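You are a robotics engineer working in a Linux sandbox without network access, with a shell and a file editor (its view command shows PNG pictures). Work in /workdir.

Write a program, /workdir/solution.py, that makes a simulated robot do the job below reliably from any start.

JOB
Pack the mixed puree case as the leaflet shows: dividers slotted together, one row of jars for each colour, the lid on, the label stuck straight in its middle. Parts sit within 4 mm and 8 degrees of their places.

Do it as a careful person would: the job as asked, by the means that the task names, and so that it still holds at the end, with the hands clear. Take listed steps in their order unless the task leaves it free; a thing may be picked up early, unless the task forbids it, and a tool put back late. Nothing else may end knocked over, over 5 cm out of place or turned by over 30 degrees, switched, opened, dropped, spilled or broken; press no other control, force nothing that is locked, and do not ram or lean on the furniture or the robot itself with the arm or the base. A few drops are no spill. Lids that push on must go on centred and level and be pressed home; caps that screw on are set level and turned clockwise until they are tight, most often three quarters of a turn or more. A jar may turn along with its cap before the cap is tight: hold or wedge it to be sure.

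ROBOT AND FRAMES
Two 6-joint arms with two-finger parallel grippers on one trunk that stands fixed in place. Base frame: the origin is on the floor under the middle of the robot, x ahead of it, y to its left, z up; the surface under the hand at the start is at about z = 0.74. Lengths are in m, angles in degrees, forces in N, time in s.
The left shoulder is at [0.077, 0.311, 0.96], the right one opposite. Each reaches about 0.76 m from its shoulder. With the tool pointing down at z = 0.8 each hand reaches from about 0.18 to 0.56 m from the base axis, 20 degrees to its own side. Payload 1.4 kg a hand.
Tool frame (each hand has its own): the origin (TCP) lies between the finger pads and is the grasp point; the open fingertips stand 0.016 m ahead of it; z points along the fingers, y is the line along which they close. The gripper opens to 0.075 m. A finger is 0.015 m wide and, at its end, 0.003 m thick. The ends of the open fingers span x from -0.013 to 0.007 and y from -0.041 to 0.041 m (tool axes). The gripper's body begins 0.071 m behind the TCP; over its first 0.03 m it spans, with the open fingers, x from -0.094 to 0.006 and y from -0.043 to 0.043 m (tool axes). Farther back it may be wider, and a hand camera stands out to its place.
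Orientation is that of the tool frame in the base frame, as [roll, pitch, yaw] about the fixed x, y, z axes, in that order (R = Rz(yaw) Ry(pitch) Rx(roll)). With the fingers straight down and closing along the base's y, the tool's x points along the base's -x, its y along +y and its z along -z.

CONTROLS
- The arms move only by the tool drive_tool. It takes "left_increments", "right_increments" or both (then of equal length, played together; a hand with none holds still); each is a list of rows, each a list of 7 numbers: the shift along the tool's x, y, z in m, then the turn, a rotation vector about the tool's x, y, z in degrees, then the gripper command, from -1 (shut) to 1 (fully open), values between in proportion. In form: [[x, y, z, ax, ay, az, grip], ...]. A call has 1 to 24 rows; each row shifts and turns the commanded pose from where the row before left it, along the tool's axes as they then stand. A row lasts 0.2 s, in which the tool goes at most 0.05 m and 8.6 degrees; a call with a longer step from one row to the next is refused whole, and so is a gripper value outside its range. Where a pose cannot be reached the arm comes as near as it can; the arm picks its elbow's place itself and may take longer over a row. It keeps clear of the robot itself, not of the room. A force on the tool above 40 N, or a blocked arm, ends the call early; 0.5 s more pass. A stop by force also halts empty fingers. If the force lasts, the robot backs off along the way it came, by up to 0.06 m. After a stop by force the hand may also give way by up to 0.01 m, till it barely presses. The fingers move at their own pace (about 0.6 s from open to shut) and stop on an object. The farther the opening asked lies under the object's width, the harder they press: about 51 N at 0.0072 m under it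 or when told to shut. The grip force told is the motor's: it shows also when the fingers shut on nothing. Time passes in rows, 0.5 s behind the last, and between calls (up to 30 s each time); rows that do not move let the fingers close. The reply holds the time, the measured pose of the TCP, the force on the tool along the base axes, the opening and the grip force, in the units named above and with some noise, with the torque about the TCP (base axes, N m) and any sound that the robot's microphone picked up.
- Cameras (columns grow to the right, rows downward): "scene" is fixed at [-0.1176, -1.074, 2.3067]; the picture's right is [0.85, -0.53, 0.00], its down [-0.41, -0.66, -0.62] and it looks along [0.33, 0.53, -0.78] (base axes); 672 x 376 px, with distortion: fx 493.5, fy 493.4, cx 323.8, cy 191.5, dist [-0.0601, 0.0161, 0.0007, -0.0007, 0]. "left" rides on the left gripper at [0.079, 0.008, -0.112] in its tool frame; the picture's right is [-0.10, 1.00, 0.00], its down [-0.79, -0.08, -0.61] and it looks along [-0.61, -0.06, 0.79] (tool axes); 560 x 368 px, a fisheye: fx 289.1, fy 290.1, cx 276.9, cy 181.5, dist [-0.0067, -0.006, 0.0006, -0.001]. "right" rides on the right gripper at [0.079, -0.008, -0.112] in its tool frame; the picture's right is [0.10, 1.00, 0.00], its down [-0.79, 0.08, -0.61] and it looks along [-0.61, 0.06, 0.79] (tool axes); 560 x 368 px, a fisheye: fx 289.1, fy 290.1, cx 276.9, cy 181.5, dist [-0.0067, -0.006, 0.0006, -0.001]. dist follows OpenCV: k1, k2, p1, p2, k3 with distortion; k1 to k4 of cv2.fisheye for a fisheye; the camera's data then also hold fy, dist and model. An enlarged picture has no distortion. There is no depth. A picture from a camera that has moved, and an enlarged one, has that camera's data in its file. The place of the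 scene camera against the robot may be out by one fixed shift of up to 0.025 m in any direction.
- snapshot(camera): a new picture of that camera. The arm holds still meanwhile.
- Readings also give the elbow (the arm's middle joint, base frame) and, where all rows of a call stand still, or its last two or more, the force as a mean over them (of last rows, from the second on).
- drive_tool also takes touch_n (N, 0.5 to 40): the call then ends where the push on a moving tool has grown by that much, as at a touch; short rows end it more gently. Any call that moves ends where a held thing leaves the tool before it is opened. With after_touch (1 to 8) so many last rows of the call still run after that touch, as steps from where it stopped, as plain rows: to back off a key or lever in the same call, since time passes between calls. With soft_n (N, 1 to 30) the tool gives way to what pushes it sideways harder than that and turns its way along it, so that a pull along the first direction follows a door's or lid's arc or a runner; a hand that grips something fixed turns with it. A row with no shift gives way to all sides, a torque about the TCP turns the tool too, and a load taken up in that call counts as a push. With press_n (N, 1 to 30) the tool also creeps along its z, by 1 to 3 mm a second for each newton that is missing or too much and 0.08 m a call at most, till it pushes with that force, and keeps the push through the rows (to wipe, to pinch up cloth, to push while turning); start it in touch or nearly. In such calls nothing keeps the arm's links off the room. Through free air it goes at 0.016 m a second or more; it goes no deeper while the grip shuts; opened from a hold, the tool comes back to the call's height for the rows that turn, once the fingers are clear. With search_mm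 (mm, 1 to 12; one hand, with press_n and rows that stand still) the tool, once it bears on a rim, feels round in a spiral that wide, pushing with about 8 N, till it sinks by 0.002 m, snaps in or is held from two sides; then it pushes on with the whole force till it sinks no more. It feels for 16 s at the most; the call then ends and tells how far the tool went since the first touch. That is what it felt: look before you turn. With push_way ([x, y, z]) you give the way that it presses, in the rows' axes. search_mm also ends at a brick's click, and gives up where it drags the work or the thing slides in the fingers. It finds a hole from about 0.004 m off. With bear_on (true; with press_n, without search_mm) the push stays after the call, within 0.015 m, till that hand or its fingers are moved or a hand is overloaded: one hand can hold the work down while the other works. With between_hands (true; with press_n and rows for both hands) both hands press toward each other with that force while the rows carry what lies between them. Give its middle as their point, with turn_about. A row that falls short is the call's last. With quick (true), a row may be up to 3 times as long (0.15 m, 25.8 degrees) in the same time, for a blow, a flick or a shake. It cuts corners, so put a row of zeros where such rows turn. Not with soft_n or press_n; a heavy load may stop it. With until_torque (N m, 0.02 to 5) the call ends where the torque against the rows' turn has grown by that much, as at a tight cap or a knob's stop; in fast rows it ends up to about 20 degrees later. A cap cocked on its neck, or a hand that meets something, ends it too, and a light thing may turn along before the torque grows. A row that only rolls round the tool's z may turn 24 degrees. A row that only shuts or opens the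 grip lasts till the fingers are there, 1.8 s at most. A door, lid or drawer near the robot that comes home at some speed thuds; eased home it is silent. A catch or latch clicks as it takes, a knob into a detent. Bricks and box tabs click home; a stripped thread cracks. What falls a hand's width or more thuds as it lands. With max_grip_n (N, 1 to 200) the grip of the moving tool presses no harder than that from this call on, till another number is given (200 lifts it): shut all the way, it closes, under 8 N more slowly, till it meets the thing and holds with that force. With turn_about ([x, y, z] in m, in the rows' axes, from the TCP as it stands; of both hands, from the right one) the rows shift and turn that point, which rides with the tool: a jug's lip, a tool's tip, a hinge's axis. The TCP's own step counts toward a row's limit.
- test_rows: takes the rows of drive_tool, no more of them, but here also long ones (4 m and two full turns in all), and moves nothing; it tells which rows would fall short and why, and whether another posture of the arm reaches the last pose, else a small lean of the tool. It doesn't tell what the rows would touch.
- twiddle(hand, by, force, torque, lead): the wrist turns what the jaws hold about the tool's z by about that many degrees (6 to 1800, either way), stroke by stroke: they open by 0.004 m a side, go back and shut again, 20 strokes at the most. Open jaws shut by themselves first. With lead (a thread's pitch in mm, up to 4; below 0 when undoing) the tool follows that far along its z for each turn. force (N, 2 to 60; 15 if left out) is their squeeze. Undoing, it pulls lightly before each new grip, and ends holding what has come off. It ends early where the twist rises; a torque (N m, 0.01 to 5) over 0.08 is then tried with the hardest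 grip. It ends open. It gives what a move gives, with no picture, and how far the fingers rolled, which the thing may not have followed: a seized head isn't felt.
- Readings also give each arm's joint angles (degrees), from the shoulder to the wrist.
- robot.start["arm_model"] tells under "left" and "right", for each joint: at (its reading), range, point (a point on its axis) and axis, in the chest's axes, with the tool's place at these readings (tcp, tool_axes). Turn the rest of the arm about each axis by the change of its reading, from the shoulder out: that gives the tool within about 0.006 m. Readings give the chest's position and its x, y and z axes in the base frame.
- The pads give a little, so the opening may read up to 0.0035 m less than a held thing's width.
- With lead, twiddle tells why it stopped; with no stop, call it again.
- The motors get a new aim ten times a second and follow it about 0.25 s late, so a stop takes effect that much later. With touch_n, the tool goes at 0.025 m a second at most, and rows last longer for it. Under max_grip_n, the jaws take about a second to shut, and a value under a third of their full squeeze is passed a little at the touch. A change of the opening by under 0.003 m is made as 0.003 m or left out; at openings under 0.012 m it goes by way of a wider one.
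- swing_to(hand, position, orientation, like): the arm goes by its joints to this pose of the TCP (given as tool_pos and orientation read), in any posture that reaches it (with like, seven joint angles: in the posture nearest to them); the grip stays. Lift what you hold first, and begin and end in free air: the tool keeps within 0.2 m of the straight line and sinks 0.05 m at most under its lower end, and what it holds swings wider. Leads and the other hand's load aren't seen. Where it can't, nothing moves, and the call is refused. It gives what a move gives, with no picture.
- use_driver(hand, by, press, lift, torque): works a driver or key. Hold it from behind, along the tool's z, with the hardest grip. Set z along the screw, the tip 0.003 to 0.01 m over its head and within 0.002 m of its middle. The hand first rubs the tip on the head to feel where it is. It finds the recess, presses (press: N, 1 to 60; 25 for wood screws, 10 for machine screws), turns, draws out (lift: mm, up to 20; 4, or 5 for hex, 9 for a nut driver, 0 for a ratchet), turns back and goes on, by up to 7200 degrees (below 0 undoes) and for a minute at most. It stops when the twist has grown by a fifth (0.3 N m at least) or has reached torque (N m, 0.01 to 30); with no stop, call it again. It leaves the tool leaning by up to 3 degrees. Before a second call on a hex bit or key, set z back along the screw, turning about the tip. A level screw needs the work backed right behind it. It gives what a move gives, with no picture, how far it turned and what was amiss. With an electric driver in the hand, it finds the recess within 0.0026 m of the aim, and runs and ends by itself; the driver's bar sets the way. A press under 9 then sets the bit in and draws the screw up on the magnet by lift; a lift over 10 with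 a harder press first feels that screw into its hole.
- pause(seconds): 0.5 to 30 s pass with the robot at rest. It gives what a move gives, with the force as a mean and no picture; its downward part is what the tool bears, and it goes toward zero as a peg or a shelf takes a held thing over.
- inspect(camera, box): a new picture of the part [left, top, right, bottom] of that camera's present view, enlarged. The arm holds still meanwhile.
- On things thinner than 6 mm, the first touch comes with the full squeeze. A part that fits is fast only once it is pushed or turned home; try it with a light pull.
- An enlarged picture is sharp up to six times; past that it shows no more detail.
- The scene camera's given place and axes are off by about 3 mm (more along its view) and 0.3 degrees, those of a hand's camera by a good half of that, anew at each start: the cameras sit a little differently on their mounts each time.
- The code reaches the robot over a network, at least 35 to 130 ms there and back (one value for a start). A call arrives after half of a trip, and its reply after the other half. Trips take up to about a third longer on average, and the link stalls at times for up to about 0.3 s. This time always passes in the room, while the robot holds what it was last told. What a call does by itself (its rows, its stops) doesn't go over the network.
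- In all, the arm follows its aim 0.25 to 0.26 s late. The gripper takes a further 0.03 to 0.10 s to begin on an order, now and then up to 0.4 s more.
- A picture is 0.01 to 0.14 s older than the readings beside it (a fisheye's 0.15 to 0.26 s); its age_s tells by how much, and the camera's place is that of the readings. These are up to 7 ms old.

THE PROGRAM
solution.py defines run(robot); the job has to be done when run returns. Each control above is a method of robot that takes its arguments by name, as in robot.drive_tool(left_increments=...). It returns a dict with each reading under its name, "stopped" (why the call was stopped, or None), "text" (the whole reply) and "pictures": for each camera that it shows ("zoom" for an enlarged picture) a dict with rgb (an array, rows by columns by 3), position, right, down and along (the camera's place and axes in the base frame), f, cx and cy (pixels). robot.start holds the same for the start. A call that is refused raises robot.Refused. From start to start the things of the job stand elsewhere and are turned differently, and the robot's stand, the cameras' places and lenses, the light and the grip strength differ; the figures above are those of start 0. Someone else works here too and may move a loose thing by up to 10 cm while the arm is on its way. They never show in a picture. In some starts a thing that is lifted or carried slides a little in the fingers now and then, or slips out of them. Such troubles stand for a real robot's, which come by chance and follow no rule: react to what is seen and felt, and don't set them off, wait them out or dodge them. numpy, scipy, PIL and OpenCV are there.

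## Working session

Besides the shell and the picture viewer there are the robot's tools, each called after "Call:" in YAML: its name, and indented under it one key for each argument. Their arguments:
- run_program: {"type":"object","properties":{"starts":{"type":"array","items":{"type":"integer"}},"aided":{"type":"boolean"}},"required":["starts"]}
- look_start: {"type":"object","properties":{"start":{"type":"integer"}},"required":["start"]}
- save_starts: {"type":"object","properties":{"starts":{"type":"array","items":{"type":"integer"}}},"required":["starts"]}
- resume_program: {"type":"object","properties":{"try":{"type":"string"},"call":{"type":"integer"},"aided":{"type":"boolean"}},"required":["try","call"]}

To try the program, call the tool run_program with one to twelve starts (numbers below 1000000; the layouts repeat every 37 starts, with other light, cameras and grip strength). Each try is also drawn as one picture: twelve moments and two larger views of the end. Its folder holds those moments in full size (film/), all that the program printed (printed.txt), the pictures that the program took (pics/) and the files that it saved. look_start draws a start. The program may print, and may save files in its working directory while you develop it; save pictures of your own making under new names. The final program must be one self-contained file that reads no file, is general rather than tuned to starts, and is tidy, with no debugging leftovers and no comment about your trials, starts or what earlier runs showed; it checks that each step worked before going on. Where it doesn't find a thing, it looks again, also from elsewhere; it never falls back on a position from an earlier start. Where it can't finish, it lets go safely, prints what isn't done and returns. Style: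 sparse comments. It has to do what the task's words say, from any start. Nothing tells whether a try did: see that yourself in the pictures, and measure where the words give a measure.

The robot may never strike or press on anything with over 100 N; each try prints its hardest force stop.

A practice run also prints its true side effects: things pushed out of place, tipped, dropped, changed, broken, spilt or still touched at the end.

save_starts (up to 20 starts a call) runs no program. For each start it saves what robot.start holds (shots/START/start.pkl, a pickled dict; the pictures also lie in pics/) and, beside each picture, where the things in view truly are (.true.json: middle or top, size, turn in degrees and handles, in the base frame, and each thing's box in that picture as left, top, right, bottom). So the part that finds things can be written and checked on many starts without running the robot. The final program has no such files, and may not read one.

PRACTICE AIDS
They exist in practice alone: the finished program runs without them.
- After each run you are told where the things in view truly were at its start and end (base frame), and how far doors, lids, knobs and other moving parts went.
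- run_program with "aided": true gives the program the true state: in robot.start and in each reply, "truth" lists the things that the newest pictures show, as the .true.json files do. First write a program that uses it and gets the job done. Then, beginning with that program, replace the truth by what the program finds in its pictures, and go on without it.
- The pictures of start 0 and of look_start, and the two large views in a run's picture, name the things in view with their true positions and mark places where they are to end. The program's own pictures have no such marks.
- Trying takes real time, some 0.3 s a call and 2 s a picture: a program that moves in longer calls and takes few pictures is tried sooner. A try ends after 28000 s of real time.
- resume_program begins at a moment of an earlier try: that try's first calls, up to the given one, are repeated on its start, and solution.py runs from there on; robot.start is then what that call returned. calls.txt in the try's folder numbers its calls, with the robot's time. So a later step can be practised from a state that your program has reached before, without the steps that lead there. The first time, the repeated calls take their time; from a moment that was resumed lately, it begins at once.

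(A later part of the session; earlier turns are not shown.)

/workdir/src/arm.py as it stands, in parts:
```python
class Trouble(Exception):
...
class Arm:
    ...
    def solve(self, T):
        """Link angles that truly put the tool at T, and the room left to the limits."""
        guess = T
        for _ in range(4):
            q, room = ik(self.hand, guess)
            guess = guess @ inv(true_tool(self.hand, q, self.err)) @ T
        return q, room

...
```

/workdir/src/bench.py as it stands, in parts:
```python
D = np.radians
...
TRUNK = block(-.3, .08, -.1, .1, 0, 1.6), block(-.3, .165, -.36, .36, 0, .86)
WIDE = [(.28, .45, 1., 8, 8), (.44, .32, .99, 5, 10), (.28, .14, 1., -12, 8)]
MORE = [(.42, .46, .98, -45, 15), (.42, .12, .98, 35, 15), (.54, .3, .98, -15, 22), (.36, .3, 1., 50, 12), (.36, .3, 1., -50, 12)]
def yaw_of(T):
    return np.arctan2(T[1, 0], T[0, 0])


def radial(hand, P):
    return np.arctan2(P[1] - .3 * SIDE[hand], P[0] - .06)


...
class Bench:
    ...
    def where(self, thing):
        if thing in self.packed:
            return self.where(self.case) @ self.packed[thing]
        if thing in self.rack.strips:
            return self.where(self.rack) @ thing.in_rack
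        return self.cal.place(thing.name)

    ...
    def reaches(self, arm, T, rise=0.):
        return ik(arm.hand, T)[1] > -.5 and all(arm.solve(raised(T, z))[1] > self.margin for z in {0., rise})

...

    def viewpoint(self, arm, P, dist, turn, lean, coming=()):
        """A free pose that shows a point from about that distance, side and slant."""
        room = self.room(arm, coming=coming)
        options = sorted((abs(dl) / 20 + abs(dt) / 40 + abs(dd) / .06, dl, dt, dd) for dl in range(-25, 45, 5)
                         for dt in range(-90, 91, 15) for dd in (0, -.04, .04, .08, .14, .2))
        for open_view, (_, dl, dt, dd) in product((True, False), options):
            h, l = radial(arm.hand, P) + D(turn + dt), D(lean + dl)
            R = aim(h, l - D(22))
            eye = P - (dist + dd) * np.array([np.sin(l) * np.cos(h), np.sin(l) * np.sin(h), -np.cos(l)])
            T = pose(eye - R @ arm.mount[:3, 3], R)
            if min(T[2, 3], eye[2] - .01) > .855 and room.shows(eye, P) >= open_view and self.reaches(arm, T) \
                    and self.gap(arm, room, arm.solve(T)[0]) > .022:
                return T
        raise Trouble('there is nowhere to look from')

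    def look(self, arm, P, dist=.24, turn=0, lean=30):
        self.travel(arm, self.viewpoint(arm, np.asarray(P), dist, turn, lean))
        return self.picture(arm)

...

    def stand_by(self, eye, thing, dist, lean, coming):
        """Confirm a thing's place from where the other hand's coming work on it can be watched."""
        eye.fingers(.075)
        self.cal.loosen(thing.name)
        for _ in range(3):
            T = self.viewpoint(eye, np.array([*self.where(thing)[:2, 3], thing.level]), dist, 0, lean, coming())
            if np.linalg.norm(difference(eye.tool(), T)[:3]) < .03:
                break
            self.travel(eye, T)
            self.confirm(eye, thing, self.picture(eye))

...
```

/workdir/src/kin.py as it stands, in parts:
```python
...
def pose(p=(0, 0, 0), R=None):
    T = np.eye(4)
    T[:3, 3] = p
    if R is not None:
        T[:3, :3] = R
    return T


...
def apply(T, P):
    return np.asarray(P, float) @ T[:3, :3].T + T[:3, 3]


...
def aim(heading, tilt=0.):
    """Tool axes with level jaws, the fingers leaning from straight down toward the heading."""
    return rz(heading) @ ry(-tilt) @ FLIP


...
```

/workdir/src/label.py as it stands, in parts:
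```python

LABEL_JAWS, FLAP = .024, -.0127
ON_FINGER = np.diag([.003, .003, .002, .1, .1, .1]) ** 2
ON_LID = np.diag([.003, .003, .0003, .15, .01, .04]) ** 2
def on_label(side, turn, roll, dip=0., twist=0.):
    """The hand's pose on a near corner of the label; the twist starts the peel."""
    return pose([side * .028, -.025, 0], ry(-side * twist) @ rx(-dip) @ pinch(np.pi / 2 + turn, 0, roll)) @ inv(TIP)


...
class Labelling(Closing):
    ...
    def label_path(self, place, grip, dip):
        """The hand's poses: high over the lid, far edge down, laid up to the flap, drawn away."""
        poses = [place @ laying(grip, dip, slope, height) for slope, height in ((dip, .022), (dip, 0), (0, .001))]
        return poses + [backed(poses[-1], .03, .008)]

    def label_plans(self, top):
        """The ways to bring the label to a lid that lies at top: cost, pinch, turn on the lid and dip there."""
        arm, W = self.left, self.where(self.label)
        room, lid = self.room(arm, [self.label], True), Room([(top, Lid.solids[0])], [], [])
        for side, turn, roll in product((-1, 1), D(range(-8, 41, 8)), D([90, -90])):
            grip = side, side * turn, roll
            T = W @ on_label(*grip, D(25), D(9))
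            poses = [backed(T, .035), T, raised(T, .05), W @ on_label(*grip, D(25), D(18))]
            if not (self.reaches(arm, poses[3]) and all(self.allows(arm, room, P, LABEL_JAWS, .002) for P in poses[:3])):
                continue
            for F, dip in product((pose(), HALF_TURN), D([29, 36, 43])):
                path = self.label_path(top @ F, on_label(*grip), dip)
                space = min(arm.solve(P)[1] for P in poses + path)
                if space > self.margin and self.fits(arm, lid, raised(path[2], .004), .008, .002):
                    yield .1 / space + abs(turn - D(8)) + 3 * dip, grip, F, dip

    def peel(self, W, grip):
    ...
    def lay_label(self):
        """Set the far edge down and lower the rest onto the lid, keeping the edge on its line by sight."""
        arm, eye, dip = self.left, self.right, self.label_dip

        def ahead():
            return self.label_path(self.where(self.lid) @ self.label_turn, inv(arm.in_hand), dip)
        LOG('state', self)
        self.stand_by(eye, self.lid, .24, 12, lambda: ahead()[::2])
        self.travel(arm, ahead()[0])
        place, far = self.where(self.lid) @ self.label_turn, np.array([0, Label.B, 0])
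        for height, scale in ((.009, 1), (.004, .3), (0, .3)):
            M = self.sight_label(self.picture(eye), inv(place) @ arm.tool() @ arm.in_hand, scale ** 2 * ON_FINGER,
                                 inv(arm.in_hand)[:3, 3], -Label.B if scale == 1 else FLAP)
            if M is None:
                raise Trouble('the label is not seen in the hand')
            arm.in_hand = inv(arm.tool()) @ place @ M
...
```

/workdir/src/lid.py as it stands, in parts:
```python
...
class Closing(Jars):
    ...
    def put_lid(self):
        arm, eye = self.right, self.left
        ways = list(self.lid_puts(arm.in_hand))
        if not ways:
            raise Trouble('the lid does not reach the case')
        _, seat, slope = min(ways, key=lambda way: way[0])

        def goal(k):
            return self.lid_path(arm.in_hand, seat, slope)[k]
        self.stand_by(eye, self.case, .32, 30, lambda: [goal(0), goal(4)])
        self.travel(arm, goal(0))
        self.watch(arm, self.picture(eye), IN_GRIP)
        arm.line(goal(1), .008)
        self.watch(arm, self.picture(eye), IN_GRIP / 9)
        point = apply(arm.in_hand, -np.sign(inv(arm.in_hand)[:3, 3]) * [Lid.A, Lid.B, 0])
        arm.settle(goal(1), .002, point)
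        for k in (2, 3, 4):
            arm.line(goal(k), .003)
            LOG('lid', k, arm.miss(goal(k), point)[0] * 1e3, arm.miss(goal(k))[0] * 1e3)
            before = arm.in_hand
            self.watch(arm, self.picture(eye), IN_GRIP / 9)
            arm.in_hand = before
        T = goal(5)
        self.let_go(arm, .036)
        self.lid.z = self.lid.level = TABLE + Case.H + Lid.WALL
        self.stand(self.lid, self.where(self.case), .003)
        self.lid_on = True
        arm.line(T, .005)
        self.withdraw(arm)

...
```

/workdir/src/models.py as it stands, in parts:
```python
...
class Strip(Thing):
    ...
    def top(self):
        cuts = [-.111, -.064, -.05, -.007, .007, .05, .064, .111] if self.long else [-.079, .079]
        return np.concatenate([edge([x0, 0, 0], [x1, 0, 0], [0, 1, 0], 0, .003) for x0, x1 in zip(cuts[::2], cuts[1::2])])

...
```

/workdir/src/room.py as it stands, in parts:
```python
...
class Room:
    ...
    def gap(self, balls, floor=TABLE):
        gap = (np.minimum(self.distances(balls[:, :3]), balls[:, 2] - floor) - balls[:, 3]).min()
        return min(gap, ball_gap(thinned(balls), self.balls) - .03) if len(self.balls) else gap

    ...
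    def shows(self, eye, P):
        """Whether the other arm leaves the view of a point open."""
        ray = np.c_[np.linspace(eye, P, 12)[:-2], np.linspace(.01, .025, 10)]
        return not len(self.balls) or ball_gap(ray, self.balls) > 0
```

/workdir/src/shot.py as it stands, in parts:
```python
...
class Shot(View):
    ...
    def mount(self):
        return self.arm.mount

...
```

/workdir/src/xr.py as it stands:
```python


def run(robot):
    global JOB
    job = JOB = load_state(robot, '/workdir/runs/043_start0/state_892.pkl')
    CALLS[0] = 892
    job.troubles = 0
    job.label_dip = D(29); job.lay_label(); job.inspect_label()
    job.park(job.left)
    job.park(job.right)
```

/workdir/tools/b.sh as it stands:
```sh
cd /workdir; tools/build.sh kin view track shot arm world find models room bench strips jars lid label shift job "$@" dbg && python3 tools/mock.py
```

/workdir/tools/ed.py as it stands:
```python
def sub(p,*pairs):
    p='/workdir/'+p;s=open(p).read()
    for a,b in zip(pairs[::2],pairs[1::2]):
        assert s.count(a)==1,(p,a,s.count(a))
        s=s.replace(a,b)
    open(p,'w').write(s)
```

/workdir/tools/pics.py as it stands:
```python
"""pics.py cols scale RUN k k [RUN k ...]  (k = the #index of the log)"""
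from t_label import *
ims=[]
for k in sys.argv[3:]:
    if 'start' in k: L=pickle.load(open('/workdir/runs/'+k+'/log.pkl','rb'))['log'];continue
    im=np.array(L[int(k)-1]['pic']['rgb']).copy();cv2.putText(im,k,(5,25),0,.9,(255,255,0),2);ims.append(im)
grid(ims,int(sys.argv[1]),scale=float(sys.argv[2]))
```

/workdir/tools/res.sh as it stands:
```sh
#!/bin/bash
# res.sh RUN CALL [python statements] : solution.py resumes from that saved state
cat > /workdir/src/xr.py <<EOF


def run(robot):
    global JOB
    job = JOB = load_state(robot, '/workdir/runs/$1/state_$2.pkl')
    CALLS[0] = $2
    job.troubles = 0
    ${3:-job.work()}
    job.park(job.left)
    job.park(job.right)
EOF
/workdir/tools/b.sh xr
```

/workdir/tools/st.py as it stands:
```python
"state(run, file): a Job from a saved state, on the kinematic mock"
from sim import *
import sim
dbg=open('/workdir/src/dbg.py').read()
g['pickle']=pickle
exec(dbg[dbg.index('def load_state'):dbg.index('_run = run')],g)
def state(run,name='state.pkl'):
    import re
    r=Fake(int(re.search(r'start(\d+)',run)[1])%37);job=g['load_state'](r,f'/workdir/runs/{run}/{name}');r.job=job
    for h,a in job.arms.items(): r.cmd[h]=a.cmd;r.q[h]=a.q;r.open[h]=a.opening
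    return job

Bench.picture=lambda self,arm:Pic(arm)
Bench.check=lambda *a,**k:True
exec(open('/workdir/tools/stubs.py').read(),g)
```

View /tmp/m.png

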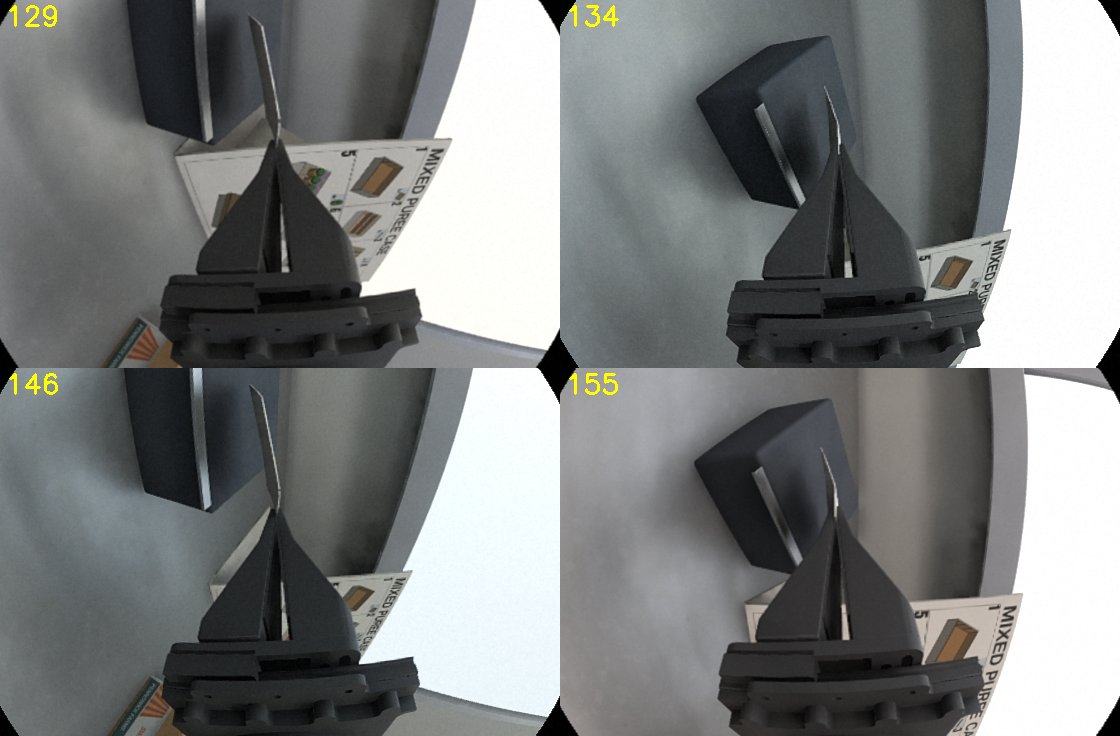

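```bash
cd /workdir/tools; cat > e1.py <<'E'
from ed import sub
sub('src/room.py','self.balls) - .03)','self.balls) - .018)')
s=open('/workdir/src/bench.py').read()
a=s.index('    def viewpoint(');b=s.index('    def look(')
s=s[:a]+'''    def viewpoints(self, arm, P, dist, turn, lean, coming=()):
        """Free poses that show a point from about that distance, side and slant, the best first, with their costs."""
        room = self.room(arm, coming=coming)
        for cost, dl, dt, dd, off in VIEWS:
            h, l = radial(arm.hand, P) + D(turn + dt), D(lean + dl)
            R = aim(h, l - D(off))
            eye = P - (dist + dd) * np.array([np.sin(l) * np.cos(h), np.sin(l) * np.sin(h), -np.cos(l)])
            T = pose(eye - R @ arm.mount[:3, 3], R)
            if min(T[2, 3], eye[2] - .01) > .855 and self.reaches(arm, T) and room.shows(eye, P) \\
                    and self.gap(arm, room, arm.solve(T)[0]) > .022:
                yield cost, T

    def viewpoint(self, *view):
        for _, T in self.viewpoints(*view):
            return T
        raise Trouble('there is nowhere to look from')

'''+s[b:]
s=s.replace('''WIDE = [''','''VIEWS = sorted((abs(dl) / 20 + abs(dt) / 40 + abs(dd) / .06 + (22 - off) / 12, dl, dt, dd, off) for dl in range(-25, 50, 5)
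               for dt in range(-120, 121, 15) for dd in (0, -.04, .04, .08, .14) for off in (22, 12))
WIDE = [''',1)
open('/workdir/src/bench.py','w').write(s)
E
python3 e1.py; ./b.sh x3; cat > t_vp.py <<'E'
from st import *
import time,collections
for run,f in (('043_start0','state_871.pkl'),('043_start4','state_1003.pkl'),('043_start1','state_853.pkl')):
    job=state(run,f)
    arm,eye=job.left,job.right; arm.opening=0.;eye.opening=.075
    L=job.where(job.lid); print(run,L[:3,3]*1e3,np.degrees(yaw_of(L)))
    for cost,grip,F,dip in sorted(job.label_plans(L),key=lambda p:p[0])[:14]:
        t=time.time()
        path=job.label_path(L@F,on_label(*grip),dip)
        c,T=next(job.viewpoints(eye,L[:3,3],.24,0,12,path[::2]),(99,None))
        o=''
        if T is not None:
            e=apply(T,eye.mount[:3,3]); d=e-L[:3,3]; o='dist %.2f lean %.0f az(label) %.0f'%(np.linalg.norm(d),np.degrees(np.arccos(d[2]/np.linalg.norm(d))),np.degrees(np.arctan2(*(d@(L@F)[:3,:3])[1::-1])))
        print('  %.2f'%cost,grip[0],np.degrees(grip[1:]),int(F[0,0]),round(np.degrees(dip)),'view %.1f'%c,o,'%.1fs'%(time.time()-t))
E
OMP_NUM_THREADS=1 timeout 500 python3 t_vp.py 2>&1 | tail -50
```

```text
ok
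043_start0 [482.2 -64.3 818. ] 91.05896613860489
  1.94 1 [ 0. 90.] -1 29 view 2.9 dist 0.24 lean 7 az(label) -167 0.1s
  2.01 1 [-8. 90.] -1 29 view 2.9 dist 0.24 lean 7 az(label) -167 0.1s
  2.02 1 [ 8. 90.] -1 29 view 2.9 dist 0.24 lean 7 az(label) -167 0.2s
  2.08 -1 [-8. 90.] -1 29 view 2.9 dist 0.24 lean 7 az(label) -167 0.2s
  2.15 -1 [-0. 90.] -1 29 view 3.1 dist 0.24 lean 2 az(label) -167 0.2s
  2.26 -1 [ 8. 90.] -1 29 view 3.1 dist 0.24 lean 2 az(label) -167 0.2s
  2.35 -1 [-16.  90.] -1 29 view 2.9 dist 0.24 lean 7 az(label) -167 0.2s
  2.38 1 [ 0. 90.] -1 36 view 2.9 dist 0.24 lean 7 az(label) -167 0.1s
  2.41 1 [-8. 90.] -1 36 view 2.9 dist 0.24 lean 7 az(label) -167 0.1s
  2.44 -1 [-8. 90.] -1 36 view 3.1 dist 0.24 lean 2 az(label) -167 0.3s
  2.52 -1 [-0. 90.] -1 36 view 3.4 dist 0.24 lean 3 az(label) 13 0.3s
  2.63 -1 [ 8. 90.] -1 36 view 3.4 dist 0.24 lean 3 az(label) 13 0.3s
  2.71 -1 [-16.  90.] -1 36 view 3.1 dist 0.24 lean 2 az(label) -167 0.3s
  2.81 -1 [-8. 90.] -1 43 view 3.4 dist 0.24 lean 3 az(label) 13 0.3s
043_start4 [492.6 -25.5 818. ] 103.19116915068018
  2.05 1 [-8. 90.] -1 29 view 4.2 dist 0.28 lean 2 az(label) 169 0.4s
  2.05 1 [ 0. 90.] -1 29 view 4.2 dist 0.28 lean 2 az(label) 169 0.4s
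  2.38 -1 [-0. 90.] -1 29 view 3.2 dist 0.24 lean 7 az(label) 169 0.2s
  2.44 -1 [ 8. 90.] -1 29 view 4.2 dist 0.28 lean 2 az(label) 169 0.4s
  2.45 -1 [-8. 90.] -1 29 view 3.2 dist 0.24 lean 7 az(label) 169 0.2s
  2.46 1 [-8. 90.] -1 36 view 99.0  0.7s
  2.61 1 [ 0. 90.] -1 36 view 99.0  0.7s
  2.75 -1 [-0. 90.] -1 36 view 5.3 dist 0.32 lean 8 az(label) -11 0.7s
  2.81 -1 [ 8. 90.] -1 36 view 99.0  0.7s
  2.81 -1 [-8. 90.] -1 36 view 4.2 dist 0.28 lean 2 az(label) 169 0.4s
  2.91 1 [-8. 90.] -1 43 view 99.0  0.7s
  3.12 -1 [-0. 90.] -1 43 view 99.0  0.8s
  3.17 -1 [ 8. 90.] -1 43 view 99.0  0.7s
  3.18 -1 [-8. 90.] -1 43 view 5.1 dist 0.24 lean 13 az(label) -11 0.7s
043_start1 [481.7 -71.  818. ] -1.0305393974881774
```

```bash
cd /workdir/tools; cat > e1.py <<'E'
from ed import sub
sub('src/label.py','''                    yield .1 / space + abs(turn - D(8)) + 3 * dip, grip, F, dip
''','''                    for cost, _ in self.viewpoints(self.right, top[:3, 3], *OVER_LABEL, path[::2]):
                        yield .1 / space + abs(turn - D(8)) + 3 * dip + cost / 5, grip, F, dip
                        break
''','''self.stand_by(eye, self.lid, .24, 12, lambda: ahead()[::2])''','''self.stand_by(eye, self.lid, OVER_LABEL, lambda: ahead()[::2])''',
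'''LABEL_JAWS, FLAP = .024, -.0127
''','''LABEL_JAWS, FLAP, OVER_LABEL = .024, -.0127, (.24, 0, 12)
''')
sub('src/lid.py','self.stand_by(eye, self.case, .32, 30, lambda','self.stand_by(eye, self.case, (.32, 0, 30), lambda')
sub('src/bench.py','def stand_by(self, eye, thing, dist, lean, coming):','def stand_by(self, eye, thing, view, coming):','thing.level]), dist, 0, lean, coming())','thing.level]), *view, coming())')
E
python3 e1.py; ./res.sh 043_start0 892 "job.label_dip = D(29); job.lay_label(); job.inspect_label()"
```

```text
ok
```

Call:
resume_program:
  try: "043_start0"
  call: 892
  aided: true

```text
start 0: the program ran to its end; ended at 1395 s after 51 calls; force stops 0; side effects: none; picture: runs/046_start0/film.png
truly, at the start (base frame, m): puree case middle [0.484, -0.066, 0.777], turned -89.0 degrees; long divider strip middle [0.332, -0.307, 0.772], turned -94.0 degrees; long divider strip middle [0.362, -0.308, 0.772], turned -94.0 degrees; short divider strip middle [0.391, -0.31, 0.773], turned -94.0 degrees; short divider strip middle [0.421, -0.312, 0.773], turned -94.0 degrees; short divider strip middle [0.451, -0.314, 0.773], turned -94.0 degrees; puree jar middle [0.385, 0.372, 0.774], turned 77.0 degrees; puree jar middle [0.639, 0.192, 0.774], turned -55.0 degrees; puree jar middle [0.348, 0.119, 0.774], turned -125.0 degrees; puree jar middle [0.454, 0.104, 0.774], turned -73.0 degrees; puree jar middle [0.472, 0.402, 0.774], turned -42.0 degrees; puree jar middle [0.552, 0.262, 0.774], turned 167.0 degrees; puree jar middle [0.44, 0.272, 0.774], turned 44.0 degrees; puree jar middle [0.544, 0.172, 0.774], turned -94.0 degrees; puree jar middle [0.581, 0.363, 0.774], turned 158.0 degrees; puree jar middle [0.357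, 0.259, 0.774], turned 7.0 degrees
truly, at the end (base frame, m): puree case middle [0.484, -0.064, 0.777], turned -89.0 degrees; case lid middle [0.482, -0.063, 0.804], turned -89.0 degrees; case label middle [0.482, -0.064, 0.818], turned -90.0 degrees; strip holder middle [0.393, -0.31, 0.752], turned -94.0 degrees; leaflet middle [0.816, 0.006, 0.873], turned -83.0 degrees; lid rest middle [0.613, -0.413, 0.767], turned -100.0 degrees
<run_path>.Trouble: a pose is out of reach
```

```bash
cd /workdir; cut -c1-260 runs/046_start0/log.txt; cd tools; python3 pics.py 3 .7 046_start0 1 2 3 4 5 6 7 8 9
```

```text
#0/892 state 18
#1/895 check right lid n124/124 odd0.7 d[-0.1  0.7 -1. ] [-0.  -0.  -0.1]
#2/898 sight n102/102 odd2.4 d[3.1 1.2 0.2] [ 0.1 -0.1  0.2] n59/81 odd1.5 d[ 0.2  2.  -4.4] [-7.1  0.3  0.8] (0.0020 0.0330 0.0146|[-36.4   0.6   0.2])
#2/905 hover 7.059 [-0.8 -0.4 -0.8]
#3/906 sight n101/101 odd2.1 d[ 2.6  1.5 -0. ] [ 0.1 -0.1  0.2] n45/53 odd0.3 d[-0.2 -0.1 -0.2] [-0.1 -0.3  0.3] (0.0003 0.0382 0.0096|[-36.   -0.1   0.3])
#3/913 hover 7.19 [ 0.4 -0.3  0.6]
#4/914 sight n99/99 odd2.1 d[ 2.4  1.5 -0.5] [ 0.1 -0.1  0.2] n53/53 odd0.7 d[0.3 0.1 0.5] [ 0.9 -0.5 -0.1] (-0.0000 0.0390 0.0042|[-35.4  -0.3   0.2])
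#4/921 hover 6.303 [0.6 0.1 0.9]
#5/927 sight n97/97 odd1.6 d[ 1.8  1.3 -0.2] [ 0.1 -0.1  0.1] n30/37 odd1.0 d[-1.2  2.8  0.2] [-0.3  0.  -0.6] (-0.0008 0.0407 -0.0007|[-14.5  -0.1  -0.6])
#5/927 lay 28.24 [0. 0. 0.] [ 0.1 -0.6 -0.5]
#6/932 sight n97/98 odd1.6 d[ 1.7  1.3 -0.2] [ 0.1 -0.1  0.1] n30/37 odd0.3 d[-0.2  0.8  0.3] [-0.4  0.  -0.4] (0.0001 0.0388 -0.0001|[-10.1  -0.1  -0.4])
#6/932 lay 19.42 [ 0.6 -1.7  0. ] [-0.5 -0.1 -0.7]
#7/934 sight n94/94 odd1.7 d[ 1.6  1.4 -0.5] [ 0.1 -0.1  0.2] n32/37 odd0.3 d[-0.3  0.6  0.8] [-1.2 -0.  -0.4] (-0.0001 0.0386 -0.0000|[-6.5 -0.  -0.4])
#7/934 lay 10.59 [ 0.8 -2.3  0. ] [ 0.2 -0.2  1.2]
#8/936 sight n94/94 odd1.8 d[ 1.5  1.6 -0.9] [ 0.1 -0.1  0.2] n37/37 odd0.4 d[0.3 0.3 1.5] [-2.3 -0.  -0.4] (0.0005 0.0382 0.0000|[-2.3 -0.  -0.4])
#8/936 lay 0 [ 0.7 -2.6  0. ] [-0.4 -0.2 -0.2]
#9/938 sight n94/94 odd1.8 d[ 1.5  1.5 -0.9] [ 0.1 -0.   0.2] n37/37 odd0.4 d[0.4 0.3 1.6] [-2.3 -0.  -0.4] (0.0006 0.0382 0.0000|[-2.3 -0.  -0.4])
#9/938 lay 0 [ 0.7 -2.6  0. ] [-0.5 -0.3 -0.1]
#9/943 text ['left hand out of reach, approached as far as the arm can: row 4 (row 4: the arm would meet the other arm; short by 0.006 m and 0.0 degrees)']
#9/943 stopped left a pose is out of reach
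#9/943 Traceback (most recent call last):
  File "solution.py", line 2362, in run
    try: _run(Counted(robot))
         ~~~~^^^^^^^^^^^^^^^^
  File "solution.py", line 2295, in run
    job.label_dip = D(29); job.lay_label(); job.inspect_label()
                           ~~~~~~~~~~~~~^^
  File "solution.py", line 2036, in lay_label
    self.withdraw(arm)
    ~~~~~~~~~~~~~^^^^^
  File "solution.py", line 1275, in withdraw
    arm.line(T, .008)
    ~~~~~~~~^^^^^^^^^
  File "solution.py", line 598, in line
    self.through([T], pace, still)
    ~~~~~~~~~~~~^^^^^^^^^^^^^^^^^^
  File "solution.py", line 595, in through
    self.follow(self.links(poses), still)
    ~~~~~~~~~~~^^^^^^^^^^^^^^^^^^^^^^^^^^
  File "solution.py", line 2337, in _f
    _follow(self, path, *a, **k)
    ~~~~~~~^^^^^^^^^^^^^^^^^^^^^
  File "solution.py", line 550, in follow
    reply = self.send(poses, still)
  File "solution.py", line 508, in send
    raise Trouble(why)
<run_path>.Trouble: a pose is out of reach
```

View /tmp/m.png

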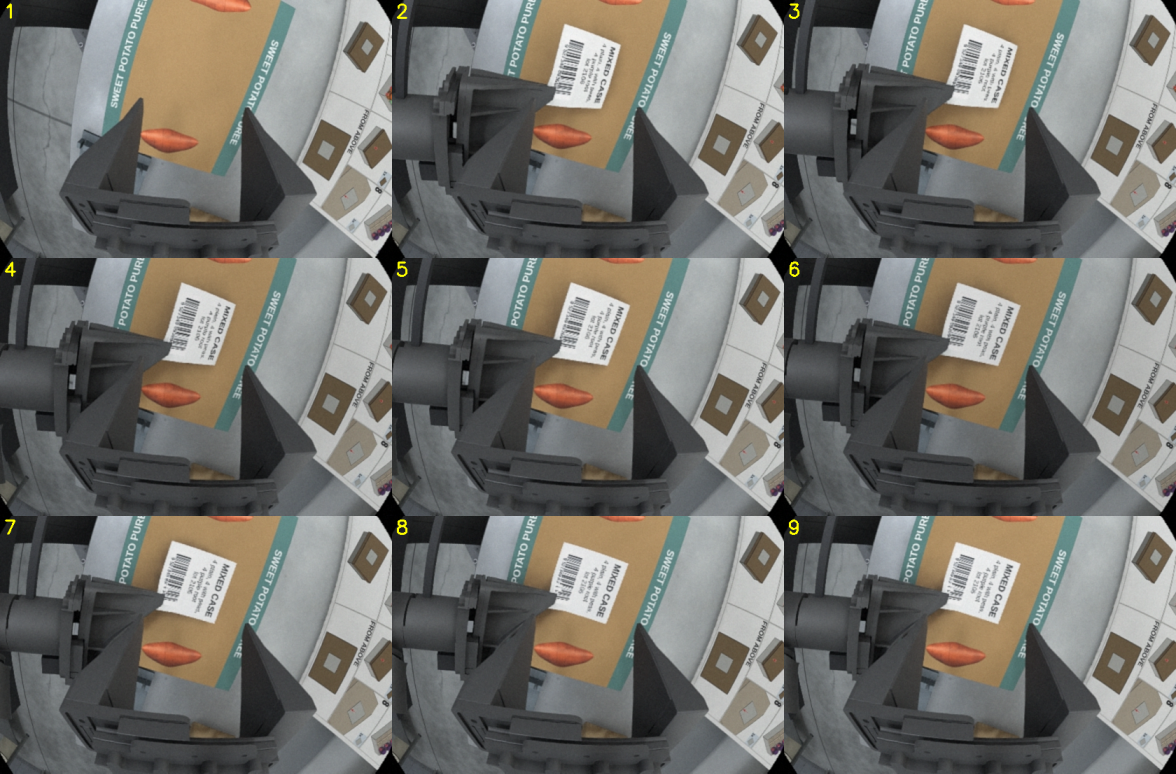

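```bash
cd /workdir; for s in 0 12 2 5 4 1; do grep -m1 "watch" runs/043_start$s/log.txt | cut -c1-60; done
```

```text
#118/842 watch lid n154/160 odd1.3 d[-1.4  7.   4.6] [-1.6 -
#123/842 watch lid n145/155 odd0.7 d[-0.6  2.2  0.9] [-1.  -
#139/938 watch lid n166/167 odd0.4 d[-1.3  0.8  0.8] [-0.  -
#135/876 watch lid n145/165 odd0.8 d[-3.   1.5  1.6] [-0.5  
#151/951 watch lid n117/135 odd1.8 d[-7.5 -9.4  1.1] [-0.2  
#119/827 watch lid n118/121 odd1.6 d[-7.7 -4.9 -3.5] [ 0.5  
```

```bash
cd /workdir/tools; python3 pics.py 3 .7 043_start0 118 043_start12 123 043_start2 139 043_start5 135 043_start4 151 043_start1 119
```

```text
(no output)
```

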